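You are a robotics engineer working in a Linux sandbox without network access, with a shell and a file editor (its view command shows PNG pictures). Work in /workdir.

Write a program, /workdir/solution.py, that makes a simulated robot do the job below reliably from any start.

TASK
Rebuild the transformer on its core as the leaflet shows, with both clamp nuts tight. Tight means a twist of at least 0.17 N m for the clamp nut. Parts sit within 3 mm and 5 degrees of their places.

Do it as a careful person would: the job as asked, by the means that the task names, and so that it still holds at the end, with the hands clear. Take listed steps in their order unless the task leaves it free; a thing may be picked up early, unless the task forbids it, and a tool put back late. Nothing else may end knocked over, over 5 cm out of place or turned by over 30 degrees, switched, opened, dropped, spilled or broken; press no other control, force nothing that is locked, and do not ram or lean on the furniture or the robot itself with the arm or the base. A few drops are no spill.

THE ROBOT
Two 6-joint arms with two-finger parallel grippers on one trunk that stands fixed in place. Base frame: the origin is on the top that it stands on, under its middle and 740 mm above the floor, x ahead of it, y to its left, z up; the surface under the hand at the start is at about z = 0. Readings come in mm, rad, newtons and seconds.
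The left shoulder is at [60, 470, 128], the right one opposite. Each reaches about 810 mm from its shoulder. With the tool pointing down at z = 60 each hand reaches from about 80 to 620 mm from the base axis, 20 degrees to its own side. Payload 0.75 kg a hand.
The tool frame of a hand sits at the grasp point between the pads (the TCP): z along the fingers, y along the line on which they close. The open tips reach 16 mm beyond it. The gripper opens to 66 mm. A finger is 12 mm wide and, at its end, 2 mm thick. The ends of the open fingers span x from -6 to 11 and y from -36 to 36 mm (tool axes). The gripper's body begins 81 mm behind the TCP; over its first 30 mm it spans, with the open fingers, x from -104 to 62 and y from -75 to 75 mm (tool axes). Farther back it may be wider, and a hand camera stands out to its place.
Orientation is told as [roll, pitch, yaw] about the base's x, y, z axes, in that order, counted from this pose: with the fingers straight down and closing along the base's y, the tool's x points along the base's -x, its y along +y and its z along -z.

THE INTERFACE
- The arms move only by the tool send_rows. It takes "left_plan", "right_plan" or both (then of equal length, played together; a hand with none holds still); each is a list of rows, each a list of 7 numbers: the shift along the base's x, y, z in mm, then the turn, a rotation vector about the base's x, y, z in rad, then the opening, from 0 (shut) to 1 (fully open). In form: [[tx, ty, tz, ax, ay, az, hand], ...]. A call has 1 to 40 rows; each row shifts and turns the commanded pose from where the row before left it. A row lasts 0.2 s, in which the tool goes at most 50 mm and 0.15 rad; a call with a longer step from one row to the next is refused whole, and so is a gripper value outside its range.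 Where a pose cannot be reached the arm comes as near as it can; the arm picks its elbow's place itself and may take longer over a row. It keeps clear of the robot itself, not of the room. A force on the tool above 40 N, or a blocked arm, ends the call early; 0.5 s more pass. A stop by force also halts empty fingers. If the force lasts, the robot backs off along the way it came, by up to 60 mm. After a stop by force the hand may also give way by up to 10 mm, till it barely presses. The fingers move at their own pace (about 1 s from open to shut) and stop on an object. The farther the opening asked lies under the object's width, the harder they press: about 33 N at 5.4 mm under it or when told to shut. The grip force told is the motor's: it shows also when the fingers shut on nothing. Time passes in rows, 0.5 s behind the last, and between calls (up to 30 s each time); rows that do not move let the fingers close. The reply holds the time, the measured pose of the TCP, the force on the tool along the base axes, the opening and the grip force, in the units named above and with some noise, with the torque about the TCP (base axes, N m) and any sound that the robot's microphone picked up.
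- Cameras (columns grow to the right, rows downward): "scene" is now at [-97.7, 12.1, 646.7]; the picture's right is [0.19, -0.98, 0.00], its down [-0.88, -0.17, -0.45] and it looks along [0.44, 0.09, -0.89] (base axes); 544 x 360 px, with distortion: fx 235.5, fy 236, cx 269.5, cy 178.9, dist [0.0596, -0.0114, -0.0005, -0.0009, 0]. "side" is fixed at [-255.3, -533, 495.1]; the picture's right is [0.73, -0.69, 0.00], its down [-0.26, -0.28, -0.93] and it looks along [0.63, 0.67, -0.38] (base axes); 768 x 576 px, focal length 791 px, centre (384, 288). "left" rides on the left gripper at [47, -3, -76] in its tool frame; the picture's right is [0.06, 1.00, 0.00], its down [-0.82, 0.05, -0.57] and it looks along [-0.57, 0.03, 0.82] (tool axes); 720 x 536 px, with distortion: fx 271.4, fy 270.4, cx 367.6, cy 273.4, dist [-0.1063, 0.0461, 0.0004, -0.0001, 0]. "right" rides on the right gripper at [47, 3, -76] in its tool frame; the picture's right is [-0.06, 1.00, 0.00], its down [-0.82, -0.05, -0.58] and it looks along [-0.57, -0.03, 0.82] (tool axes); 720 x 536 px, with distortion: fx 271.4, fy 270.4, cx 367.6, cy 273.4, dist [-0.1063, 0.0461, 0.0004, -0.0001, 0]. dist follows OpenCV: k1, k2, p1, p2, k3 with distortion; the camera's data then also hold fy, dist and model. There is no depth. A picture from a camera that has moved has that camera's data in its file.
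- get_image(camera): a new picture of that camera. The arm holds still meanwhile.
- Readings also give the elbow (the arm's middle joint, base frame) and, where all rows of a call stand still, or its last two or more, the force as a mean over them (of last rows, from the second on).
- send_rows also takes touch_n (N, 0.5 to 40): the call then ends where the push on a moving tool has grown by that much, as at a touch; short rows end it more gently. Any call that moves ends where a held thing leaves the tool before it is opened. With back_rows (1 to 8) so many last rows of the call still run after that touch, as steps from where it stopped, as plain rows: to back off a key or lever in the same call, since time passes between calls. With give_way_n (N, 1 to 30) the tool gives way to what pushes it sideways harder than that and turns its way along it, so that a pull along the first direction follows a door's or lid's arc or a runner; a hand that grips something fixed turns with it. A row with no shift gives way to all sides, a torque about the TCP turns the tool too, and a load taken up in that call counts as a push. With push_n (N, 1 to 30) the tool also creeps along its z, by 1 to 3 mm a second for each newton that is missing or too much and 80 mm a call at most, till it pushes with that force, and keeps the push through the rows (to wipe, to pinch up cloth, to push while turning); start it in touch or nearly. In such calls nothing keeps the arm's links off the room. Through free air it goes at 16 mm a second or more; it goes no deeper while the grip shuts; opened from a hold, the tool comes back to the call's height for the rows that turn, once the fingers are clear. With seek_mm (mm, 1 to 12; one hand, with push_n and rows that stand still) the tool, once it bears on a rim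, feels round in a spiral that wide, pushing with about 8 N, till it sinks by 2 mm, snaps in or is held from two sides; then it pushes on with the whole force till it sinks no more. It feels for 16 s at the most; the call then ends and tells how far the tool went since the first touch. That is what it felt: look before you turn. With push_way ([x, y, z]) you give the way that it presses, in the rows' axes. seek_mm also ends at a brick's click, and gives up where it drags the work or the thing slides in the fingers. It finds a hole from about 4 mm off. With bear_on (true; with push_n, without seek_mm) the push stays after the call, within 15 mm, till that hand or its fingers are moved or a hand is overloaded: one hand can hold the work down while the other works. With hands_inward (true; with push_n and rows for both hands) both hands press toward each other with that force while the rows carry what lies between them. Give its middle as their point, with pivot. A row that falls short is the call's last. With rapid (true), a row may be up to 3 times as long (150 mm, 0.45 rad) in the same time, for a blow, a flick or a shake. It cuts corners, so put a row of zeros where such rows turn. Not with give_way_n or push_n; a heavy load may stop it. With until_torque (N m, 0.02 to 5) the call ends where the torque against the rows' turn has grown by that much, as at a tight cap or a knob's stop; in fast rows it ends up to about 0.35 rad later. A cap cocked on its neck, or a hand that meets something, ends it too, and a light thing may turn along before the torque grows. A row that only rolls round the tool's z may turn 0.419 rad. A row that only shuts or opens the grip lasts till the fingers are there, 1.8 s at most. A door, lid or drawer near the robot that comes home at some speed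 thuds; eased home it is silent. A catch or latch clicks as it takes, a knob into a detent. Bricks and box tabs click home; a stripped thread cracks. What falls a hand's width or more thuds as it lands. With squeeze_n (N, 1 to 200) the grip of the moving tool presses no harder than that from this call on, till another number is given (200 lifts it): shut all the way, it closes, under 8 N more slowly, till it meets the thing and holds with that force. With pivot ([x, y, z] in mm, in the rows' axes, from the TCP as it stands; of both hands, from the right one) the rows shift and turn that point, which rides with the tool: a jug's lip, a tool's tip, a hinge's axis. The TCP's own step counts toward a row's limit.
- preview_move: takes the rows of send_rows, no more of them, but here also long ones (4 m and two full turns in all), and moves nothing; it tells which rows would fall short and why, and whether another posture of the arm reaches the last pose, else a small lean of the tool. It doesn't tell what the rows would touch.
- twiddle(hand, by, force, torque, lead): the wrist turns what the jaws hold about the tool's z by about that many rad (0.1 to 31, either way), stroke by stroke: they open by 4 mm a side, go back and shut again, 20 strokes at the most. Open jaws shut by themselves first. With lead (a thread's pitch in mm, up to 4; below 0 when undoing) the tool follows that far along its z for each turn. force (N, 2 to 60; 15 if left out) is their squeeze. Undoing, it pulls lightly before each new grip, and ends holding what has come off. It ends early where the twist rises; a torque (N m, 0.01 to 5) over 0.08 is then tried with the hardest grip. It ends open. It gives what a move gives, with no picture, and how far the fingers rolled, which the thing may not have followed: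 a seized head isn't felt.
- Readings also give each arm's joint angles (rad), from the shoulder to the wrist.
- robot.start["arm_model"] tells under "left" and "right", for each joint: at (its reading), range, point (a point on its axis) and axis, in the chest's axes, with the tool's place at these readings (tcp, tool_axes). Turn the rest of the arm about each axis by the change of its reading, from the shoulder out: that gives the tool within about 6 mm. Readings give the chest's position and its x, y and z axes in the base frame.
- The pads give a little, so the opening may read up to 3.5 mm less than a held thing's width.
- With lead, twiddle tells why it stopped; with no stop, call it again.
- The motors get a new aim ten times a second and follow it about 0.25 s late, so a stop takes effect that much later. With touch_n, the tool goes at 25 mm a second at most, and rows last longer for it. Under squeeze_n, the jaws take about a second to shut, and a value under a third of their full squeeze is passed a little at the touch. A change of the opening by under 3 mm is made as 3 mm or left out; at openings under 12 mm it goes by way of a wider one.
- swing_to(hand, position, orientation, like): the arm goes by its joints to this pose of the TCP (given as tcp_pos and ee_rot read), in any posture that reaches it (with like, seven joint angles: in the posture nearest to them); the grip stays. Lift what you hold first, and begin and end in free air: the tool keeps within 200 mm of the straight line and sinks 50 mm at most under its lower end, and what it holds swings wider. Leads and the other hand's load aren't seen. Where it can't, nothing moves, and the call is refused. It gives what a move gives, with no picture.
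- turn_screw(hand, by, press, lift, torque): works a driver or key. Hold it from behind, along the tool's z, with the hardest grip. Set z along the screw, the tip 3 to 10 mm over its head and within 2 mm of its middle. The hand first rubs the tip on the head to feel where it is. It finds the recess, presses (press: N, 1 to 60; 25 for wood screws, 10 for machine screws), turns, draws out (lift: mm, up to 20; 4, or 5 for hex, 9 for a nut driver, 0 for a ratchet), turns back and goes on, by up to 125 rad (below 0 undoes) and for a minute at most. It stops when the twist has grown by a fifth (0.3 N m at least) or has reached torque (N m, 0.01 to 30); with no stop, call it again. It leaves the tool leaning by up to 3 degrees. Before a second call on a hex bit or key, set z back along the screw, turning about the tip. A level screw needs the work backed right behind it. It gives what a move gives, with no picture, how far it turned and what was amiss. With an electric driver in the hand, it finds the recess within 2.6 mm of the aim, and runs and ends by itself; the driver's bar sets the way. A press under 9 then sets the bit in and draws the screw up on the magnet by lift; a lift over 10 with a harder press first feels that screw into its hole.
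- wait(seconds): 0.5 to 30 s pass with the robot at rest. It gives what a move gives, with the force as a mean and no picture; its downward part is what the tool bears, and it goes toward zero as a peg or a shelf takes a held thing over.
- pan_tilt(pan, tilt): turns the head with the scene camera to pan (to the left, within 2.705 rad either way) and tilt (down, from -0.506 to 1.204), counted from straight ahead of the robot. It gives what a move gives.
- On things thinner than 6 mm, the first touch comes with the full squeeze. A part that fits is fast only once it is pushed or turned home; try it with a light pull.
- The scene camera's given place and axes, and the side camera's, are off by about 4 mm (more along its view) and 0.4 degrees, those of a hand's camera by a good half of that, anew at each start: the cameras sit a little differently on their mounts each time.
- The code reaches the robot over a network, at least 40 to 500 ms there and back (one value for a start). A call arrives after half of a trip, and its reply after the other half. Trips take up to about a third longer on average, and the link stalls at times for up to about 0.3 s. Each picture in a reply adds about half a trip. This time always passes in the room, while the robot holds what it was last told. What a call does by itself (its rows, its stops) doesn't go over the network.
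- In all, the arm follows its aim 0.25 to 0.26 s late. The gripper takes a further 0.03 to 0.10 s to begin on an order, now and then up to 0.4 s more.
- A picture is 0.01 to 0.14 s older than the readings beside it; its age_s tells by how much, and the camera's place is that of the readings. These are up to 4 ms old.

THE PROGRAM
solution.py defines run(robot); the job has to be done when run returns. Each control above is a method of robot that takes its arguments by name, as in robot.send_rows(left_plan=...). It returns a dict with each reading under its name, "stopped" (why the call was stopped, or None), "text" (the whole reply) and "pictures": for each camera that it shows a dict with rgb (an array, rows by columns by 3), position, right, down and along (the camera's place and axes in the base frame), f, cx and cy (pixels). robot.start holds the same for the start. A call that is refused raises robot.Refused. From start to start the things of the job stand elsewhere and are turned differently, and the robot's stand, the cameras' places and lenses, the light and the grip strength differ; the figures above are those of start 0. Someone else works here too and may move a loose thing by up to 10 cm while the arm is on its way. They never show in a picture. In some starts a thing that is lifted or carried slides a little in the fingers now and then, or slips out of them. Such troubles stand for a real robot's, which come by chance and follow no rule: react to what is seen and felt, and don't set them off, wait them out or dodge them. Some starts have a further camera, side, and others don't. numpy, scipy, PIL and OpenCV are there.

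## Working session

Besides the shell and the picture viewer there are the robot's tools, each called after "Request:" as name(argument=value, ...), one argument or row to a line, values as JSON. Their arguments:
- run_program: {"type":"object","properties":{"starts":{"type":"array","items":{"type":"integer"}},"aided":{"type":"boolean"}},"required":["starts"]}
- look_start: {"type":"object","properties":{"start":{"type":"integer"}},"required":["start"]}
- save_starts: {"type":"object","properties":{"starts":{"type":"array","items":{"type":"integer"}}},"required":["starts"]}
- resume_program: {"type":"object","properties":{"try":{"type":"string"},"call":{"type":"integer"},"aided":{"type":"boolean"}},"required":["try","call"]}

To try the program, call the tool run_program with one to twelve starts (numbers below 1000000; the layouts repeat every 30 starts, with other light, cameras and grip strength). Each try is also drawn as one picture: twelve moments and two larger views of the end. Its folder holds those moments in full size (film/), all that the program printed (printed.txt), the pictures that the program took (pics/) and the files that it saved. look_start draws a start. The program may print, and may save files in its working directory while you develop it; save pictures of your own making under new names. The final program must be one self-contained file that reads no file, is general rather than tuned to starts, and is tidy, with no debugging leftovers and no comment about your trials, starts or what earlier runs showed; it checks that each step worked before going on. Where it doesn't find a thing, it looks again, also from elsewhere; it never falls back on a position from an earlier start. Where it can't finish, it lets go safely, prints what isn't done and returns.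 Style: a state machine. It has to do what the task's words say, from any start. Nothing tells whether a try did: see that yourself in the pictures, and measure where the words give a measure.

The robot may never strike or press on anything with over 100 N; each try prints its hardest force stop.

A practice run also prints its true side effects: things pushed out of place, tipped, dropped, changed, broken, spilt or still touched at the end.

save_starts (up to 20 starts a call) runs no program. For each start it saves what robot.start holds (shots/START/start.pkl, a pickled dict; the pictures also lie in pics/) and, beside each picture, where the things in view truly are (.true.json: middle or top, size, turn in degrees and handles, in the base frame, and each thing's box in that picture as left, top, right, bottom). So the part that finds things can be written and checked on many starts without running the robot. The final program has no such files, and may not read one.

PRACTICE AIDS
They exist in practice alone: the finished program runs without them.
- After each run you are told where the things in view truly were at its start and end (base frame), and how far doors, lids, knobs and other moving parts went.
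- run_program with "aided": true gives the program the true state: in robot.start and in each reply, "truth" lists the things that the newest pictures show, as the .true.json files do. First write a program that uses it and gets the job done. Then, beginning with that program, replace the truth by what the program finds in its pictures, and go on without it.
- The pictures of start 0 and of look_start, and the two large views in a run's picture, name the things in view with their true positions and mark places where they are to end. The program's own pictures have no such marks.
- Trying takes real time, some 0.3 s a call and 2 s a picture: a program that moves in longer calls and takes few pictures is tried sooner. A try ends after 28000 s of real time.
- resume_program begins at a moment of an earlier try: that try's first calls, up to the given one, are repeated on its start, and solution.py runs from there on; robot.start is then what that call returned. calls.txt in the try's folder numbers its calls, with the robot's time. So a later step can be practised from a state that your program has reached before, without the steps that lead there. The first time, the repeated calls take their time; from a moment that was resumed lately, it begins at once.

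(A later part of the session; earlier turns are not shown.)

```bash
cd /workdir && cat src/a_geometry.py src/b_shapes.py src/c_fit.py
```

```text
import math
from collections import namedtuple
from enum import Enum, auto
from functools import cached_property, lru_cache

import cv2
import numpy as np
from scipy.spatial import ConvexHull, cKDTree
from scipy.spatial.transform import Rotation

UP = np.array([0.0, 0.0, 1.0])
DOWN = np.diag([-1.0, 1.0, -1.0])          # tool axes with the fingers straight down
rad, norm = math.radians, np.linalg.norm


# ---------------------------------------------------------------- geometry

def rotation(vector):
    return cv2.Rodrigues(np.asarray(vector, float))[0]


def rotvec(matrix):
    return Rotation.from_matrix(matrix[:3, :3]).as_rotvec()


def pose(place=(0, 0, 0), axes=None):
    T = np.eye(4)
    T[:3, 3] = place
    if axes is not None:
        T[:3, :3] = axes
    return T


def flat_pose(x, y, yaw, z=0.0):
    return pose((x, y, z), rotation((0, 0, yaw)))


def tool_pose(place, yaw, lean=(0, 0)):
    """A pose with the fingers down, turned by yaw and then leaned by a level rotation vector."""
    return pose(place, rotation((*lean, 0)) @ rotation((0, 0, yaw)) @ DOWN)


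def inverse(T):
    return pose(-T[:3, :3].T @ T[:3, 3], T[:3, :3].T)


def apply(T, points):
    return np.asarray(points, float) @ T[:3, :3].T + T[:3, 3]


def shifted(T, shift):
    return pose(T[:3, 3] + shift, T[:3, :3])


def at_height(T, z):
    return pose((*T[:2, 3], z), T[:3, :3])


def yaw_of(T):
    return math.atan2(T[1, 0], T[0, 0])


def lean_of(T):
    """Angle between a frame's z axis and the vertical line."""
    return math.acos(min(1.0, abs(T[2, 2])))


def wrap(angle, period=2 * math.pi):
    return (angle + period / 2) % period - period / 2


def unit(v):
    return v / np.maximum(norm(v, axis=-1, keepdims=True), 1e-9)


def difference(goal, now):
    """Shift and rotation vector that take one pose to the other."""
    return np.r_[goal[:3, 3] - now[:3, 3], rotvec(goal[:3, :3] @ now[:3, :3].T)]


def stepped(T, step):
    return pose(T[:3, 3] + step[:3], rotation(step[3:]) @ T[:3, :3])


def screw(twist):
    """The rigid motion of a twist (velocity of the origin, angular velocity)."""
    v, w = twist[:3], twist[3:]
    angle = max(norm(w), 1e-6)
    wv = np.cross(w, v)
    return pose(v + wv * (1 - math.cos(angle)) / angle ** 2
                + np.cross(w, wv) * (angle - math.sin(angle)) / angle ** 3, rotation(w))


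def freedoms(frame, sigmas):
    """Twists along and about a frame's axes, each scaled by its standard deviation (mm, degrees)."""
    axes, origin = frame[:3, :3].T, frame[:3, 3]
    shifts = [np.r_[a, 0, 0, 0] * s for a, s in zip(axes, sigmas[:3]) if s]
    turns = [np.r_[np.cross(origin, a), a] * rad(s) for a, s in zip(axes, sigmas[3:]) if s]
    return np.array(shifts + turns)


# ---------------------------------------------------------------- models of the parts

TABLE, FINGER, PLATE, IRON, STEEL, COPPER, TAPE, BLACK = range(8)
DARK = np.array([0, 1, 1, 1, 0, 0, 0, 1])            # materials that are always darker than the table
REDNESS = np.array([0, 0, 0, 0, 0, 1, -1, 0])        # materials that stand out by being red or blue


def rectangle(x0, x1, y0, y1):
    return [(x0, y0), (x1, y0), (x1, y1), (x0, y1)]


def circle(x, y, r, n=24):
    return [(x + r * math.cos(a), y + r * math.sin(a)) for a in np.arange(n) * 2 * math.pi / n]


class Shape:
    """A rigid body made of convex solids, with sample points along its edges."""

    def __init__(self, spacing=2.0):
        self.spacing = spacing
        self.solids = []                    # (planes, material, corner points)
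        self.edges = np.zeros((0, 13))      # point, tangent, two face normals, 1 for a mark on a face
        self.repeat = None                  # the shift by which the stripes of laminated iron repeat

    def hull(self, points, material):
        planes = np.unique(ConvexHull(points).equations.round(5), axis=0)
        self.solids.append((planes, material, np.asarray(points, float)))
        return self

    def line(self, a, b, n1, n2, mark=0):
        a, b = np.asarray(a, float), np.asarray(b, float)
        count = max(1, int(norm(b - a) / self.spacing + 0.4321))
        rows = [np.r_[a + (b - a) * (i + 0.5) / count, unit(b - a), n1, n2, mark] for i in range(count)]
        self.edges = np.vstack([self.edges, rows])

    def prism(self, outline, z0, z1, material, edges=True):
        """An upright prism over a counter-clockwise outline."""
        corners = np.c_[outline, np.zeros(len(outline))]
        self.hull(np.vstack([corners + z0 * UP, corners + z1 * UP]), material)
        following = np.roll(corners, -1, axis=0)
        sides = unit(np.cross(following - corners, UP))
        for i in range(len(corners) if edges else 0):
            self.line(corners[i] + z1 * UP, following[i] + z1 * UP, sides[i], UP)
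            self.line(corners[i] + z0 * UP, following[i] + z0 * UP, sides[i], -UP)
            self.line(corners[i] + z0 * UP, corners[i] + z1 * UP, sides[i], sides[i - 1])
        return self

    def hole(self, x, y, z, r):
        """The rim of a round hole in a top face."""
        rim = np.c_[circle(x, y, r, 20), np.full(20, z)]
        for a, b in zip(rim, np.roll(rim, -1, axis=0)):
            self.line(a, b, UP, UP, mark=1)
        return self

    def corners(self):
        return np.vstack([points for _, _, points in self.solids])

    @cached_property
    def cloud(self):
        """Points all over the surface."""
        clouds = [self.corners(), self.edges[::2, :3]]
        for planes, _, corners in self.solids:
            low, high = corners.min(0), corners.max(0)
            step = 2 * self.spacing + 1
            axes = [np.linspace(a, b, int((b - a) / step) + 2) for a, b in zip(low, high)]
            points = np.stack(np.meshgrid(*axes), -1).reshape(-1, 3)
            heights = points @ planes[:, :3].T + planes[:, 3]
            height, face = heights.max(1), planes[heights.argmax(1), :3]
            keep = (height < 0.01) & (height > -step / 1.5) & (face[:, 2] > -0.9)
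            clouds.append((points - height[:, None] * face)[keep])
        return np.vstack(clouds)

    def clearance(self, T, cloud):
        """The distance, up to 40 mm, from this shape at a pose to the nearest point of a cloud."""
        local = apply(inverse(T), cloud[abs(cloud[:, :2] - T[:2, 3]).max(1) < 220])
        gaps = [40.0]
        for planes, _, corners in self.solids:
            near = local[((local > corners.min(0) - 40) & (local < corners.max(0) + 40)).all(1)]
            gaps.append((near @ planes[:, :3].T + planes[:, 3]).max(1).min(initial=40))
        return min(gaps)


def cast(bodies, origin, rays):
    """Distance, material and face normal that each ray meets first among posed shapes."""
    depth = np.full(len(rays), np.inf)
    material = np.full(len(rays), TABLE)
    normal = np.zeros((len(rays), 3))
    for shape, T in bodies:
        start, ways = apply(inverse(T), origin), rays @ T[:3, :3]
        for planes, kind, _ in shape.solids:
            slope = ways @ planes[:, :3].T
            reach = -(planes[:, :3] @ start + planes[:, 3]) / np.where(slope == 0, 1e-12, slope)
            entries = np.where(slope < 0, reach, -np.inf)
            entry, leave = entries.max(1), np.where(slope < 0, np.inf, reach).min(1)
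            hit = np.flatnonzero((entry < leave) & (entry > 0) & (entry < depth))
            depth[hit], material[hit] = entry[hit], kind
            normal[hit] = planes[entries[hit].argmax(1), :3] @ T[:3, :3].T
    return depth, material, normal


def finger_shape(opening):
    """Both fingers in the tool frame."""
    blade = [(7, 0, 17), (-4, 0, 17), (7, 2, 17), (-4, 2, 17),
             (23, 6, -45), (-28, 7, -50), (21, 23, -43), (-26, 23, -50)]
    root = [(x, y, z) for x, z in ((27, -46), (29, -54), (16, -64), (0, -81), (-31, -81), (-31, -52), (18, -42))
            for y in (6, 29)]
    shape = Shape()
    for side in (1, -1):
        for points in (blade, root):
            shape.hull((np.array(points, float) + (0, opening / 2, 0)) * (1, side, 1), FINGER)
    return shape


@lru_cache(maxsize=None)
def hand_shape(opening):
    """The fingers, their rail, the wrist and the brackets of the cameras."""
    shape = finger_shape(opening)
    for outline, z0, z1 in ((rectangle(-34, 34, -72, 72), -115, -75), (rectangle(-42, 36, -36, 36), -225, -110),
                            (rectangle(30, 64, -18, 18), -100, -64), (rectangle(-106, -30, -26, 26), -150, -96)):
        shape.prism(outline, z0, z1, FINGER, edges=False)
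    return shape


def finger_edges():
    """Those edges of the wide open fingers that stand out in the hand's camera."""
    shape = Shape(1.5)
    for side in (1, -1):
        corners = np.array([(6.15, 33.38, 17.73), (-2.23, 33.38, 17.73), (6.15, 41.21, 17.73),
                            (-28, 40.82, -50), (20, 56, -38), (20, 40.82, -38)]) * (1, side, 1)
        near, far, outer, far_root, outer_root, _ = corners
        shape.hull(corners, BLACK)
        facing = (0.7, 0, -0.7)
        for a, b, share in ((far, far_root, 0.7), (outer, outer_root, 0.55), (near, far, 1)):
            shape.line(a, a + share * (b - a), facing, facing, mark=1)
    return shape


def core_shape():
    shape = Shape().prism(rectangle(-88, 88, -42, 42), 0, 6, PLATE).prism(rectangle(-48, 48, -16, 16), 6, 22, IRON)
    for x0, x1 in ((-48, -32), (-16, 16), (32, 48)):
        shape.prism(rectangle(x0, x1, -16, 16), 22, LEG_TOP, IRON)
    for x in (-STUD_X, STUD_X):
        shape.prism(circle(x, 0, 2.9), 6, STUD_TOP - 1.2, STEEL)
        shape.prism(circle(x, 0, 1.9), STUD_TOP - 1.2, STUD_TOP, STEEL)
    return shape


def winding_shape(material):
    corner = [(25 + 6 * math.cos(a), 23 + 6 * math.sin(a)) for a in np.linspace(0, math.pi / 2, 5)]
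    end = [(17, -29), *((x, -y) for x, y in corner[::-1]), *corner, (17, 29)]
    shape = Shape()
    for side in (1, -1):
        shape.prism(side * np.array(end), 0, 19, material)
        shape.prism(side * np.array(rectangle(-17, 17, 17, 29)), 0, 19, material)
    return shape


def block_shape(length, width, height, material):
    outline = rectangle(-length / 2, length / 2, -width / 2, width / 2)
    shape = Shape(1.5).prism(outline, 0, height, material)
    shape.repeat = np.array([0, 4, 0]) if material == IRON else None
    return shape


def nut_shape():
    """A knurled wheel on a narrower collar."""
    shape = Shape(1.5).prism(circle(0, 0, 12.33, 36), 4, 14, BLACK).hole(0, 0, 14, 3.3)
    return shape.prism(circle(0, 0, 7.5, 16), 0, 4, BLACK, edges=False)


def leaflet_shape():
    """The leaflet on its stand; the origin is in the middle of its lower edge, x points behind it."""
    return Shape(4).hull([(x, y, z) for x, z in ((0, 0), (135, 265), (192, 0)) for y in (-210, 210)], STEEL)


def stand_shape(shoulders):
    """The feet of the arms and the head's pole."""
    shape = Shape(4).prism(circle(0, 0, 52, 12), 0, 80, FINGER, edges=False)
    shape.hull([(*p, z) for x, z in ((0, 80), (-107, 420)) for p in circle(x, 0, 26, 8)], FINGER)
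    for x, y, _ in shoulders:
        shape.prism(circle(x, y, 122, 12), 0, 25, FINGER, edges=False)
        shape.prism(circle(x, y, 85, 12), 25, 140, FINGER, edges=False)
    return shape


LEG_TOP, STUD_X, STUD_TOP = 70, 68, 106
SHAPES = {
    "leaflet": leaflet_shape(),
    "core": core_shape(),
    "bare winding": winding_shape(COPPER),
    "taped winding": winding_shape(TAPE),
    "shunt": block_shape(14, 40, 9, IRON),
    "yoke": block_shape(96, 32, 16, IRON),
    "clamp bar": block_shape(160, 24, 10, STEEL).hole(-STUD_X, 0, 9.5, 4).hole(STUD_X, 0, 9.5, 4),
    "nut": nut_shape(),
}


# ---------------------------------------------------------------- fitting models to pictures

CHANNELS = np.array([[1 / 3, 1 / 3, 1 / 3], [1, 0, -1]])      # brightness and redness, from log colours
PIXEL_ORIGIN = -0.5                                           # the lens data count from a pixel's corner
EDGE_TRUST = 0.1                                              # neighbouring edge points err alike


class View:
    """A picture with its lens model; camera is its pose in the base frame."""

    def __init__(self, picture):
        self.rgb = cv2.GaussianBlur(np.asarray(picture["rgb"], np.float32), (0, 0), 0.6)
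        self.focal = np.array([picture["f"], picture.get("fy", picture["f"])])
        self.centre = np.array([picture["cx"], picture["cy"]]) + PIXEL_ORIGIN
        self.dist = np.array(picture.get("dist", np.zeros(5)), float)
        u, _, v = np.linalg.svd(np.array([picture["right"], picture["down"], picture["along"]]).T)
        self.camera = pose(picture["position"], u @ v)
        self.size = np.array(self.rgb.shape[1::-1])
        self.distances = None

    def distort(self, xy):
        k1, k2, p1, p2, k3 = self.dist
        x, y = xy[..., 0], xy[..., 1]
        r2 = np.minimum(x * x + y * y, 4.0)
        g = 1 + r2 * (k1 + r2 * (k2 + r2 * k3))
        return np.stack([x * g + 2 * p1 * x * y + p2 * (r2 + 2 * x * x),
                         y * g + p1 * (r2 + 2 * y * y) + 2 * p2 * x * y], -1)

    def project(self, points):
        local = apply(inverse(self.camera), points)
        return self.distort(local[..., :2] / np.maximum(local[..., 2:], 1.0)) * self.focal + self.centre

    def rays(self, pixels):
        seen = (np.asarray(pixels, float) - self.centre) / self.focal
        xy = seen.copy()
        for _ in range(12):
            xy += 0.9 * (seen - self.distort(xy))
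        return unit(np.concatenate([xy, np.ones_like(xy[..., :1])], -1)) @ self.camera[:3, :3].T

    def inside(self, pixels, margin=4):
        return ((pixels > margin) & (pixels < self.size - 1 - margin)).all(-1)

    def colours(self, pixels):
        """Colours at a two-dimensional array of pixel places."""
        return cv2.remap(self.rgb, pixels.astype(np.float32), None, cv2.INTER_LINEAR,
                         borderMode=cv2.BORDER_REPLICATE)


class Outline:
    """The edges of a posed shape that a view should show, given the other bodies round it."""

    def __init__(self, view, shape, T, others=()):
        eye = view.camera[:3, 3]
        edges = shape.edges
        sight = edges[:, :3] - apply(inverse(T), eye)
        front1, front2 = ((edges[:, k:k + 3] * sight).sum(1) < 0 for k in (6, 9))
        mark = edges[:, 12] > 0
        rounded = ((edges[:, 6:9] * edges[:, 9:12]).sum(1) > 0.8) & ~mark
        edges = edges[np.where(rounded, front1 != front2, front1 | front2)]
        points = apply(T, edges[:, :3])
        pixels = view.project(points)
        along = view.project(points + 0.5 * edges[:, 3:6] @ T[:3, :3].T) - pixels
        scale = view.focal[0] / norm(points - eye, axis=1)
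        keep = view.inside(pixels) & (norm(along, axis=1) > 0.1 * scale)
        spread = 2 * shape.spacing * norm(along[keep], axis=1)
        edges, points, pixels, along = edges[keep], points[keep], pixels[keep], unit(along[keep])
        across = np.c_[-along[:, 1], along[:, 0]]
        bodies = [(shape, T), *others]
        distance = norm(points - eye, axis=1)
        keep = cast(bodies, eye, unit(points - eye))[0] > distance - 1.5
        (d1, m1, n1), (d2, m2, n2) = (cast(bodies, eye, view.rays(pixels + s * across)) for s in (-0.8, 0.8))
        far1, far2 = np.minimum(d1, 1e4), np.minimum(d2, 1e4)
        keep &= (m1 != m2) | ((n1 * n2).sum(1) < 0.7) | (abs(far1 - far2) > 8) | (edges[:, 12] > 0)
        keep &= (np.minimum(d1, d2) > distance - 8) & (m1 != FINGER) & (m2 != FINGER)
        self.local, self.pixels = edges[keep, :3], pixels[keep]
        self.along, self.across = along[keep], across[keep]
        self.sides = np.c_[m1, m2][keep]
        self.mark = edges[keep, 12] > 0
        # sign tells which way the brightness (channel 0) or the redness (channel 1) must step, if known.
        before, after = self.sides.T
        self.channel = (REDNESS[before] != REDNESS[after]).astype(int)
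        brightening = DARK[before] * (after == TABLE) - DARK[after] * (before == TABLE)
        self.sign = np.where(self.channel, np.sign(REDNESS[after] - REDNESS[before]), brightening)
        # Crowded points count less, and so do lower edges, which contact shadows blur.
        self.worth = np.minimum(1, spread[keep] / 2) * np.where(edges[keep, 11] < 0, 0.4, 1)

    def __len__(self):
        return len(self.local)

    def find(self, view, span, count=4):
        """Offsets and strengths of the best steps in colour across each edge point."""
        offsets = np.arange(-span - 1, span + 1.1, 0.5)
        line = self.pixels[:, None] + offsets[:, None] * self.across[:, None]
        profile = sum(view.colours(line + s * self.along[:, None]) for s in (-1.5, 0, 1.5)) / 3
        step = profile[:, 2:] - profile[:, :-2]
        size = norm(step, axis=2)
        logs = np.log(profile + 15) @ CHANNELS.T
        way = np.take_along_axis(logs[:, 2:] - logs[:, :-2], self.channel[:, None, None], 2)[..., 0]
        way *= self.sign[:, None]
        before, middle, after = size[:, :-2], size[:, 1:-1], size[:, 2:]
        peaks = np.where((middle > before) & (middle >= after), middle, 0)
        place = offsets[2:-2] + 0.25 * (before - after) / np.minimum(before - 2 * middle + after, -1e-6)
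        contrast = peaks / (norm(profile[:, 2:-2], axis=2) + 30)
        contrast = np.where(self.sign[:, None] != 0, np.maximum(way[:, 1:-1], 0) * (peaks > 0), contrast)
        best = np.argsort(-contrast, axis=1)[:, :count]
        contrast = np.take_along_axis(contrast, best, 1)
        typical = np.where(self.sign != 0, 0.08, 0.03)[:, None]
        strength = contrast ** 2 / (contrast ** 2 + typical ** 2)
        return np.take_along_axis(place, best, 1), strength


class Fit:
    """A shape's pose fitted to a view. The pose moves by the twists in free, each with a unit prior."""

    def __init__(self, view, shape, T, free, others=(), attached=(), start=None, spans=(8, 4, 2.5)):
        self.amounts = np.zeros(len(free)) if start is None else np.array(start, float)
        self.score, self.count = 0.0, 0
        self.information = np.eye(len(free))
        for span in spans:
            self.pose = screw(self.amounts @ free) @ T
            self.outline = Outline(view, shape, self.pose, [*others, *((s, self.pose @ P) for s, P in attached)])
            if len(self.outline) < 12:
                self.score = 0.0
                return
            self.settle(view, free, span)
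        self.pose = screw(self.amounts @ free) @ T

    def settle(self, view, free, span):
        """Match edge points softly to the steps found, tightening the match as the pose converges."""
        outline = self.outline
        place, strength = outline.find(view, span)
        points = apply(self.pose, outline.local)
        moved = points + 1e-2 * (free[:, None, :3] + np.cross(free[:, None, 3:], points))
        J = ((view.project(moved) - outline.pixels) * outline.across).sum(2).T / 1e-2
        change = np.zeros(len(free))
        for sigma in np.geomspace(span / 2, max(0.6, span / 6), 8):
            error = place - (J @ change)[:, None]
            weight = strength * np.exp(-0.5 * (error / sigma) ** 2)
            weight *= outline.worth[:, None] / (weight.sum(1, keepdims=True) + 0.15)
            trust = EDGE_TRUST / sigma ** 2
            self.information = trust * (J.T * weight.sum(1)) @ J + np.eye(len(free))
            change += np.linalg.solve(self.information,
                                      trust * J.T @ (weight * error).sum(1) - self.amounts - change)
        self.amounts = self.amounts + change
        error = place - (J @ change)[:, None]
        self.support = (strength * np.exp(-0.5 * (error / 0.8) ** 2)).max(1)
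        self.score, self.count = float(np.average(self.support, weights=outline.worth)), outline.worth.sum()
        self.weight, self.error = weight, error


def edge_distances(view):
    """For each channel and 16 directions, each pixel's distance to the nearest step up in that direction."""
    logs = np.log(cv2.GaussianBlur(view.rgb, (0, 0), 0.9) + 15) @ CHANNELS.T.astype(np.float32)
    maps = []
    for image, threshold in zip(cv2.split(logs), (130, 250)):
        dx, dy = (np.int16(cv2.Sobel(image, cv2.CV_32F, *d) * 1000) for d in ((1, 0), (0, 1)))
        edges = cv2.Canny(dx, dy, threshold / 2, threshold, L2gradient=True) > 0
        angle = np.arctan2(dy, dx)
        maps.append([cv2.distanceTransform(np.uint8(~(edges & (abs(wrap(angle - k * math.pi / 8)) < 0.33))),
                                           cv2.DIST_L2, 3) for k in range(16)])
    return np.array(maps)


def search(view, shape, T, free, others=(), attached=(), tries=3):
    """The best Fit over the whole prior: a swarm of poses is annealed, and its best few are refined."""
    outline = Outline(view, shape, T, [*others, *((s, T @ P) for s, P in attached)])
    if len(outline) < 12:
        return Fit(view, shape, T, free, others, attached)
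    if view.distances is None:
        view.distances = edge_distances(view)
    random = np.random.default_rng(len(outline))
    weight = np.where(outline.sign != 0, 1.0, 0.3) * outline.worth
    chosen = random.choice(len(outline), min(len(outline), 140), replace=False, p=weight / weight.sum())
    points, sign, channel = apply(T, outline.local[chosen]), outline.sign[chosen], outline.channel[chosen]
    ahead = view.rays(outline.pixels[chosen] + outline.along[chosen])
    ahead = view.camera[:3, 3] + ahead * norm(points - view.camera[:3, 3], axis=1, keepdims=True)

    def rate(swarm, blur):
        twists = swarm @ free
        v, w = twists[:, :3], twists[:, 3:]
        turn = Rotation.from_rotvec(w).as_matrix().transpose(0, 2, 1)
        shift = (v + np.cross(w, v) / 2 + np.cross(w, np.cross(w, v)) / 6)[:, None]
        pixels = view.project(points @ turn + shift)
        along = view.project(ahead @ turn + shift) - pixels
        way = np.rint(np.arctan2(along[..., 0], -along[..., 1]) * 8 / math.pi).astype(int)
        u, r = np.clip(np.rint(pixels), 0, view.size - 1).astype(int).transpose(2, 0, 1)
        distance = np.minimum(np.where(sign >= 0, view.distances[channel, way % 16, r, u], 99),
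                              np.where(sign <= 0, view.distances[channel, (way + 8) % 16, r, u], 99))
        match = np.where(view.inside(pixels), 1 / (1 + (distance / blur) ** 2), 0.25)
        return np.average(match, 1, weight[chosen]) - 0.003 * (swarm ** 2).sum(1)

    moved = points + 1e-2 * (free[:, None, :3] + np.cross(free[:, None, 3:], points))
    J = (view.project(moved) - view.project(points)).reshape(len(free), -1) / 1e-2
    metric = J @ J.T / len(points)
    swarm = random.normal(size=(3000, len(free))) * 1.2
    swarm[0] = 0
    for blur in (6, 4, 3, 2, 1.5):
        parents = swarm[np.argsort(-rate(swarm, blur))[:40]]
        spread = np.linalg.cholesky(np.linalg.inv(metric / (0.5 * blur) ** 2 + 4 * np.eye(len(free))))
        swarm = np.vstack([parents, np.repeat(parents, 15, 0) + random.normal(size=(600, len(free))) @ spread.T])
    starts = []
    for a in swarm[np.argsort(-rate(swarm, 1.5))[:200]]:
        if len(starts) < tries and all((a - b) @ metric @ (a - b) > 9 for b in starts):
            starts.append(a)
    fits = [Fit(view, shape, T, free, others, attached, a, spans=(5, 3, 2.5)) for a in starts]
    merit = lambda fit: fit.score - 0.002 * fit.amounts @ fit.amounts
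    if shape.repeat is not None:            # a stripe may have been taken for the edge
        best = max(fits, key=merit)
        step = np.linalg.solve(metric + np.eye(len(free)), J @ (
            view.project(points + best.pose[:3, :3] @ shape.repeat) - view.project(points)).ravel() / len(points))
        fits += [Fit(view, shape, T, free, others, attached, best.amounts + side * step, (3, 2.5)) for side in (1, -1)]
    return max(fits, key=merit)
```

```bash
cd /workdir && cat src/c_zfind.py src/d_chain.py src/e_arm.py
```

```text
# ---------------------------------------------------------------- finding things on the table

CELL = 2.5
GRID = np.stack(np.meshgrid(np.arange(-30, 720, CELL), np.arange(-480, 480, CELL)), -1)
HEIGHTS = {"core": 6, "bare winding": 19, "taped winding": 19, "yoke": 16, "clamp bar": 10, "shunt": 9, "nut": 14}


def fill_hull(image, points):
    cv2.fillConvexPoly(image, cv2.convexHull(np.int32(np.rint(points * 16))), 1, shift=4)


class Survey:
    """What a view shows of the table, redrawn from straight above at any height."""

    def __init__(self, view, bodies):
        self.view, self.bodies = view, list(bodies)
        self.layers = {}
        logs, seen = self.layer(0), self.seen(0)
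        self.table = np.median(logs[seen], axis=0) if seen.any() else np.zeros(2)
        level = np.uint8(np.clip(np.where(seen, logs[..., 0], self.table[0]) * 40, 0, 255))
        self.brightness = cv2.GaussianBlur(cv2.medianBlur(level, 101) / 40, (0, 0), 3)

    def layer(self, z):
        if z not in self.layers:
            pixels, eye = self.view.project(np.dstack([GRID, np.full(GRID.shape[:2], z)])), self.view.camera[:3, 3]
            usable = self.view.inside(pixels) & (norm(GRID - eye[:2], axis=2) < 1.75 * eye[2])
            self.layers[z] = np.log(self.view.colours(pixels) + 8) @ CHANNELS.T, usable
        return self.layers[z][0]

    def seen(self, z):
        """Where the layer at this height is in the picture and not hidden by a known body."""
        eye = self.view.camera[:3, 3]
        hidden = np.zeros(GRID.shape[:2], np.uint8)
        for shape, T in self.bodies:
            for _, _, corners in shape.solids:
                sight = apply(T, corners) - eye
                shadow = eye + sight * (z - eye[2]) / np.minimum(sight[:, 2:], -10)
                fill_hull(hidden, (shadow[:, :2] - GRID[0, 0]) / CELL)
        return self.layers[z][1] & (cv2.dilate(hidden, np.ones((5, 5))) == 0)

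    def evidence(self, kind):
        """How much each cell looks like this kind's footprint, both at its foot and at its top."""
        maps = []
        for z in (0, HEIGHTS[kind]):
            logs = self.layer(z)
            darker, redder = self.brightness - logs[..., 0], logs[..., 1] - self.table[1]
            maps.append({"bare winding": redder - 0.15, "taped winding": -redder - 0.3,
                         "clamp bar": np.minimum(np.hypot(darker, 1.5 * redder), 0.3),
                         "core": np.minimum(darker, 0.45) - 0.15}.get(kind, darker))
        seen = np.float32(self.seen(0) & self.seen(HEIGHTS[kind]))
        return np.float32(np.maximum(np.minimum(*maps), 0)) * seen, seen

    def match(self, kind):
        """For each cell, the best correlation with the footprint over all turns, and that turn."""
        evidence, seen = self.evidence(kind)
        half = int(norm(SHAPES[kind].corners()[:, :2], axis=1).max() / CELL) + 6
        yaws = np.linspace(0, math.pi, 1 if kind == "nut" else max(16, half), endpoint=False)
        scores = []
        for yaw in yaws:
            fine = np.zeros((4 * (2 * half + 1),) * 2, np.float32)
            for _, _, corners in SHAPES[kind].solids:
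                fill_hull(fine, (apply(flat_pose(0, 0, yaw), corners)[:, :2] / CELL + half) * 4 + 1.5)
            footprint = cv2.resize(fine, None, fx=0.25, fy=0.25, interpolation=cv2.INTER_AREA)
            window = np.float32(cv2.GaussianBlur(footprint, (0, 0), 2) > 0.03)
            footprint = cv2.GaussianBlur(footprint, (0, 0), 0.8) * window
            total = lambda image, kernel: cv2.filter2D(image, -1, kernel, borderType=cv2.BORDER_CONSTANT)
            count = total(seen, window) + 1
            e, f = total(evidence, window) / count, total(seen, footprint) / count
            ee, ff = total(evidence ** 2, window) / count, total(seen, footprint ** 2) / count
            correlation = (total(evidence, footprint) / count - e * f) / np.sqrt(
                (abs(ee - e * e) + 0.03 ** 2) * (abs(ff - f * f) + 0.002))
            scores.append(correlation * np.sqrt(abs(f) * count / footprint.sum()))
        return np.max(scores, 0), yaws[np.argmax(scores, 0)]

    def find(self, kinds, least_scores):
        """Places (kind, x, y, yaw, score) for the listed kinds: the large ones first, each hiding its cells."""
        found = []
        groups = (("bare winding", "taped winding"), ("core",), ("yoke", "clamp bar"), ("shunt", "nut"))
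        for group, least in zip(groups, least_scores):
            wanted = [kind for kind in kinds if kind in group]
            matches = {kind: self.match(kind) for kind in set(wanted)}
            while wanted:
                kind = max(wanted, key=lambda k: matches[k][0].max())
                wanted.remove(kind)
                score, yaw = matches[kind]
                cell = np.unravel_index(score.argmax(), score.shape)
                if score[cell] < least:
                    continue
                found.append((kind, *GRID[cell], yaw[cell], score[cell]))
                T = flat_pose(*found[-1][1:4])
                self.bodies.append((SHAPES[kind], T))
                size = abs(SHAPES[kind].corners()[:, :2]).max(0) + 12
                taken = (abs((GRID - T[:2, 3]) @ T[:2, :2]) < size).all(-1)
                for score, _ in matches.values():
                    score[taken] = 0
        return found


def find_leaflet(view):
    """The leaflet's pose: along its edges the paper is less red than what lies round it."""
    redness = np.log(view.rgb + 8) @ CHANNELS[1]
    paper = np.clip(np.median(redness) - redness, -0.05, 0.12)
    edge = [(y, 0, 0, 1) for y in np.linspace(-195, 195, 20)]
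    edge += [(side * 210, h, -side, 0) for side in (1, -1) for h in np.linspace(20, 170, 10)]
    edge = np.array(edge)
    best = np.array([520.0, 0, 0])
    for step, counts in ((16, (15, 20, 4)), (6, (3, 3, 3)), (3, (2, 2, 2))):
        axes = [np.arange(-n, n + 1) * s for n, s in zip(counts, (step, step, step / 200))]
        places = best + np.stack(np.meshgrid(*axes), -1).reshape(-1, 3)
        turn, scores = np.exp(1j * places[:, 2:]), 0
        for inward in (1, -1):
            y, h = (edge[:, :2] + inward * (step + 3) * edge[:, 2:]).T
            level = (0.454 * h + 1j * y) * turn + places[:, :1] + 1j * places[:, 1:2]
            pixels = view.project(np.dstack([level.real, level.imag, 0.891 * h + 0 * level.real]))
            u, r = np.clip(np.rint(pixels), 0, view.size - 1).astype(int).transpose(2, 0, 1)
            scores = scores + inward * paper[r, u].mean(1)
        best = places[scores.argmax()]
    return flat_pose(*best)


# ---------------------------------------------------------------- the arms

def turn_between(axis, u, v):
    """The angle about an axis that takes the direction u to v."""
    return math.atan2(axis @ np.cross(u, v), u @ v - (axis @ u) * (axis @ v))


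class Chain:
    """Forward and inverse kinematics of one six-joint arm with a spherical wrist."""

    def __init__(self, model, chest):
        real = [i for i, axis in enumerate(model["axis"]) if any(axis)]
        self.at, self.range = np.array(model["at"])[real], np.array(model["range"])[real]
        self.axes = unit(np.array(model["axis"])[real])
        self.points = np.array(model["point"])[real] + chest
        u, _, v = np.linalg.svd(np.array(model["tool_axes"]).T)
        self.tool = pose(np.array(model["tcp"]) + chest, u @ v)
        self.shoulder = self.points[1]

    def links(self, q):
        """The rigid motion of each link from the model's posture."""
        moves = [np.eye(4)]
        for axis, point, angle in zip(self.axes, self.points, q - self.at):
            R = rotation(axis * angle)
            moves.append(moves[-1] @ pose(point - R @ point, R))
        return moves[1:]

    def forward(self, q):
        return self.links(q)[-1] @ self.tool

    def twists(self, q):
        """Each joint's twist in the base frame."""
        moves = self.links(q)
        axes = np.array([T[:3, :3] @ a for T, a in zip(moves, self.axes)])
        points = np.array([apply(T, p) for T, p in zip(moves, self.points)])
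        return np.c_[np.cross(points, axes), axes]

    def jacobian(self, q):
        """How the joints shift the TCP and turn the tool."""
        twists = self.twists(q)
        return np.c_[twists[:, :3] + np.cross(twists[:, 3:], self.forward(q)[:3, 3]), twists[:, 3:]].T

    def wrist(self, T):
        return apply(T @ inverse(self.tool), self.points[4])

    def solve(self, T):
        """Joint angles for a tool pose, elbow up; the arm is left stretched for a pose out of reach."""
        a, (_, shoulder, elbow, _, wrist, _) = self.axes, self.points
        upper, fore, goal = elbow - shoulder, wrist - elbow, self.wrist(T) - shoulder
        t0 = turn_between(a[0], upper + fore, goal)
        bend = turn_between(a[2], upper, fore)
        cosine = (goal @ goal - upper @ upper - fore @ fore) / (2 * norm(upper) * norm(fore))
        t2 = math.copysign(math.acos(np.clip(cosine, -1, 1)), bend) - bend
        t1 = turn_between(a[1], upper + rotation(a[2] * t2) @ fore, rotation(-a[0] * t0) @ goal)
        arm = rotation(a[0] * t0) @ rotation(a[1] * t1) @ rotation(a[2] * t2)
        rest = arm.T @ T[:3, :3] @ self.tool[:3, :3].T
        bend = turn_between(a[4], a[3], a[5])
        t4 = math.copysign(math.acos(np.clip(a[3] @ rest @ a[5], -1, 1)), bend) - bend
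        t3 = turn_between(a[3], rotation(a[4] * t4) @ a[5], rest @ a[5])
        t5 = turn_between(a[5], a[4], (rotation(a[3] * t3) @ rotation(a[4] * t4)).T @ rest @ a[4])
        return wrap(self.at + (t0, t1, t2, t3, t4, t5))


class Trouble(Exception):
    """A step didn't work."""


class Belief:
    """A Kalman filter over the arms' calibration errors and the places of the things on the table."""

    def __init__(self):
        self.mean, self.covariance = np.zeros(0), np.zeros((0, 0))

    def add(self, values, sigmas):
        index = np.arange(len(values)) + len(self.mean)
        self.mean = np.pad(self.mean, (0, len(values)))
        self.covariance = np.pad(self.covariance, (0, len(values)))
        self.reset(index, values, sigmas)
        return index

    def reset(self, index, values, sigmas):
        self.mean[index] = values
        self.covariance[index] = self.covariance[:, index] = 0
        self.covariance[index, index] = np.square(sigmas)

    def derive(self, index, values, sigmas, source, slopes):
        """Start variables afresh whose errors also follow, by these slopes, those of the source variables."""
        self.reset(index, values, sigmas)
        shared = slopes @ self.covariance[source]
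        self.covariance[index] += shared
        self.covariance[:, index] += shared.T
        self.covariance[np.ix_(index, index)] += shared[:, source] @ slopes.T

    def loosen(self, index, sigmas):
        self.covariance[index, index] += np.square(sigmas)

    def spread(self, index, twists, noise):
        """Six twists that span what the given variables and the noise leave open."""
        S = twists.T @ self.covariance[np.ix_(index, index)] @ twists + noise.T @ noise
        return np.linalg.cholesky(S).T

    def update(self, index, twists, free, fit):
        """Take in a Fit that was made along the twists of spread."""
        gain = self.covariance[:, index] @ twists @ np.linalg.inv(free)
        change = gain @ fit.amounts
        self.mean += change
        self.covariance -= gain @ (np.eye(6) - np.linalg.inv(fit.information)) @ gain.T
        self.covariance += np.diag((0.03 * change) ** 2)


JOINT_ERRORS = np.array([25, 12, 20, 45, 35, 30]) / 1000
MOUNT_ERRORS = (2.2, 2.2, 3.0, 0.25, 0.25, 0.25)
PICTURE_NOISE = (0.4, 0.4, 0.4, 0.12, 0.12, 0.12)
READING_WEIGHTS = 1 / np.array([0.08] * 3 + [0.0006] * 9)
ROW_TURN = 0.13
TRIM_LIMIT = np.array([20, 50, 60, 25, 45, 40]) / 1000
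EASY_STRETCH, FULL_STRETCH = 555, 597       # from the shoulder to the wrist
FINE_JOINTS = [0, 1, 4]                     # waist, shoulder and wrist pitch


class Arm:
    """One arm with its camera. Poses are true ones: the calibration errors are taken out."""

    def __init__(self, robot, side, belief):
        start = robot.start
        self.robot, self.side, self.belief = robot, side, belief
        self.chain = Chain(start["arm_model"][side], np.array(start["chest position"]))
        self.index = belief.add(np.zeros(12), [*JOINT_ERRORS, *np.ones(6)])
        self.way = np.zeros(6)              # the way each joint last turned, against its friction
        self.free_trim = np.zeros(6)        # the trim with nothing in the hand
        self.grip = 1.0
        self.width = None                   # of the thing that it holds
        self.calibrated = False
        self.read(start)
        self.aim = pose(self.chain.forward(self.q + self.lag(self.q))[:3, 3], DOWN)
        self.given_mount = inverse(self.chain.forward(self.q)) @ View(start["pictures"][side]).camera

    def read(self, reply):
        """Blend the coarse joint angles with the finer reading of the tool's pose."""
        get = lambda name: np.array(reply[f"{self.side}_{name}"], float)
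        q = np.delete(get("joint angles"), 2)
        told = pose(get("tcp_pos"), Rotation.from_euler("xyz", get("ee_rot")).as_matrix() @ DOWN)
        rows = np.vstack([self.chain.jacobian(q), np.eye(6)]) * READING_WEIGHTS[:, None]
        error = np.r_[difference(told, self.chain.forward(q)), np.zeros(6)] * READING_WEIGHTS
        self.q = q + np.linalg.lstsq(rows, error, rcond=None)[0]
        self.opening, self.reply = float(get("opening")), reply
        self.push, self.twist = get("force")[2], -get("wrist_torque") @ told[:3, 2]

    @property
    def offsets(self):
        return self.belief.mean[self.index[:6]]

    @property
    def tool(self):
        return self.chain.forward(self.q + self.offsets)

    @property
    def mount(self):
        return self.given_mount @ screw(self.belief.mean[self.index[6:]] @ freedoms(np.eye(4), MOUNT_ERRORS))

    @property
    def camera(self):
        return self.tool @ self.mount

    def joints_for(self, T):
        return self.chain.solve(T) - self.offsets

    @property
    def camera_twists(self):
        """How each calibration error moves the camera."""
        return np.vstack([self.chain.twists(self.q + self.offsets), freedoms(self.camera, MOUNT_ERRORS)])

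    def stretch(self, T):
        return norm(self.chain.wrist(T) - self.chain.shoulder)

    def strain(self, T):
        """Zero for an easy pose, one at the end of the arm's reach, infinite if it can't be taken."""
        stretch = self.stretch(T)
        if stretch > FULL_STRETCH:
            return math.inf
        q = self.joints_for(T)
        if (q < self.chain.range[:, 0] + 0.15).any() or (q > self.chain.range[:, 1] - 0.15).any():
            return math.inf
        return (max(0, stretch - EASY_STRETCH) / (FULL_STRETCH - EASY_STRETCH)) ** 2 + 0.01 * q[5] ** 2

    def within_reach(self, T):
        """The pose, leaned outward about the TCP as far as the length of the arm asks for."""
        axis = unit(np.cross(T[:3, 3] - self.chain.shoulder, UP))
        while self.stretch(T) > FULL_STRETCH and lean_of(T) < 1.2:
            T = pose(T[:3, 3], rotation(0.02 * axis) @ T[:3, :3])
        return T

    def view(self):
        view = View(self.robot.get_image(camera=self.side)["pictures"][self.side])
        view.camera = self.camera
        return view

    def lag(self, q):
        """How far each joint's aim has to lead it, against gravity and friction."""
        reach = norm((self.chain.wrist(self.chain.forward(q)) - self.chain.shoulder)[:2])
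        sag = np.array([0, 3.3 - reach / 26, -3 - reach / 37, 0, 0, 0])
        friction = np.array([1.5, reach / 40, 6, 1.5, 2.5, 1.5])
        return (sag + self.way * friction) / 1000

    @property
    def trim(self):
        """How much more the aim leads the joints now than lag expects."""
        return np.clip(self.chain.solve(self.aim) - self.q - self.lag(self.q), -TRIM_LIMIT, TRIM_LIMIT)

    def send(self, rows, **options):
        """Run rows. Gives True if the stop that the options ask for ended them."""
        for k in range(0, len(rows), 40):
            plan = [[*map(float, row), self.grip] for row in rows[k:k + 40]]
            self.read(self.robot.send_rows(**{f"{self.side}_plan": plan}, **options))
            stopped = self.reply["stopped"] or ""
            if stopped or "out of reach" in self.reply["text"]:
                self.way[:] = 0
                self.aim = self.chain.forward(self.q + self.lag(self.q))
            if self.width and ("left the tool" in stopped or self.opening < self.width - 4.5):
                self.width = None
                raise Trouble("the part slipped out of the fingers")
            if "grew" in stopped:
                return True
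            if stopped:
                raise Trouble(f"the {self.side} hand met something")
        return False

    def follow(self, path, **options):
        """Go through joint postures, taking up each joint's play where it turns back."""
        trim, rows = self.trim, []
        for last, q in zip([self.q, *path], path):
            self.way = np.where(abs(q - last) > 0.001, np.sign(q - last), self.way)
            aim = self.chain.forward(q + self.lag(q) + trim)
            step = difference(aim, self.aim)
            count = math.ceil(max(norm(step[:3]) / 49, norm(step[3:]) / 0.149, 1))
            rows += [step / count] * count
            self.aim = aim
        return self.send(rows + [np.zeros(6)], **options)

    def line(self, start, goal, pace):
        """Poses along a straight line; the wrist rolls within its range."""
        ends = []
        for T in (start, goal):
            lean = np.cross(-UP, T[:3, 2])
            lean = unit(lean) * math.asin(min(1.0, norm(lean)))
            yaw = yaw_of(rotation(-lean) @ T[:3, :3] @ DOWN)
            x, y, _ = self.chain.wrist(T) - self.chain.shoulder
            ends.append(np.r_[T[:3, 3], lean[:2], math.atan2(y, x) + wrap(yaw - math.atan2(y, x))])
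        a, b = ends
        count = math.ceil(max(norm(b[:3] - a[:3]) / pace, norm(b[3:] - a[3:]) / ROW_TURN, 1))
        return [self.within_reach(tool_pose(p[:3], p[5], p[3:5])) for p in np.linspace(a, b, count + 1)[1:]]

    def path(self, goals, pace=30):
        """Poses from here through the goals, with a halt at each corner."""
        poses = []
        for start, goal in zip([self.tool, *goals], goals):
            poses += poses[-1:] + self.line(start, goal, pace)
        return poses

    def move(self, *goals, pace=30, **options):
        return self.follow([self.joints_for(T) for T in self.path(goals, pace)], **options)

    def relax(self):
        """Stop pressing on anything."""
        self.way[:] = 0
        aim = self.chain.forward(self.q + self.lag(self.q) + self.free_trim)
        step, self.aim = difference(aim, self.aim), aim
        count = math.ceil(max(norm(step[:3]) / 20, norm(step[3:]) / 0.1, 1))
        self.send([step / count] * count + [np.zeros(6)])

    @property
    def rolled(self):
        """The angle of the wrist's last joint, counted about the tool's z."""
        return self.q[5] * np.sign(self.chain.axes[5] @ self.chain.tool[:3, 2])

    def roll(self, angle, pace=0.4, rest=2, **options):
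        count = max(1, math.ceil(abs(angle) / pace))
        step = np.r_[0, 0, 0, self.aim[:3, 2] * angle / count]
        self.aim = stepped(self.aim, step * count)
        return self.send([step] * count + [np.zeros(6)] * rest, **options)

    def nudge(self, goal, point, tolerance, height_tolerance=1.2, tries=14):
        """Bring a point in the tool's frame to its goal, with one joint for each direction."""
        for attempt in range(tries):
            here = apply(self.tool, point)
            twists = self.chain.twists(self.q + self.offsets)[FINE_JOINTS]
            J = (twists[:, :3] + np.cross(twists[:, 3:], here)).T
            turns = np.linalg.solve(J, apply(goal, point) - here)
            across, down, outward = turns * norm(J, axis=0)
            slack = tolerance * (1 + attempt / tries)
            wanted = np.array([abs(across) > slack, abs(down) > height_tolerance, abs(outward) > slack])
            if not wanted.any():
                return True
            q = self.q.copy()
            q[FINE_JOINTS] += turns * wanted * (0.8, 0.6, 0.8)
            self.follow([q])
        return False

    def dip(self, depth):
        """Lower the tool by the shoulder alone, which leaves it in line; gives how far it sank."""
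        before = self.tool[2, 3]
        step = np.eye(6)[1] * depth / norm((self.tool[:3, 3] - self.chain.shoulder)[:2])
        self.follow([self.q + step * share for share in (0.5, 1)])
        return before - self.tool[2, 3]

    def sink(self, remaining, steer=lambda: None):
        """Lower the hand in small steps till nothing remains or it rests on something."""
        backlog = 0.0
        while remaining() > 0 and backlog < (4 if self.push > 5 else 8):
            steer()
            backlog = max(0.0, backlog + 2.2 - 1.15 * self.dip(2.2))

    def open(self, width):
        self.grip, self.width = width / 66, None
        self.send([np.zeros(6)] * 2)

    def close(self, width):
        """Shut the fingers on a thing of this width."""
        self.grip, self.free_trim = 0.0, self.trim
        self.send([np.zeros(6)] * 2)
        if not -3.5 < self.opening - width < 2:
            raise Trouble(f"the fingers shut to {self.opening:.1f} mm, not to {width} mm")
        self.width = width
```

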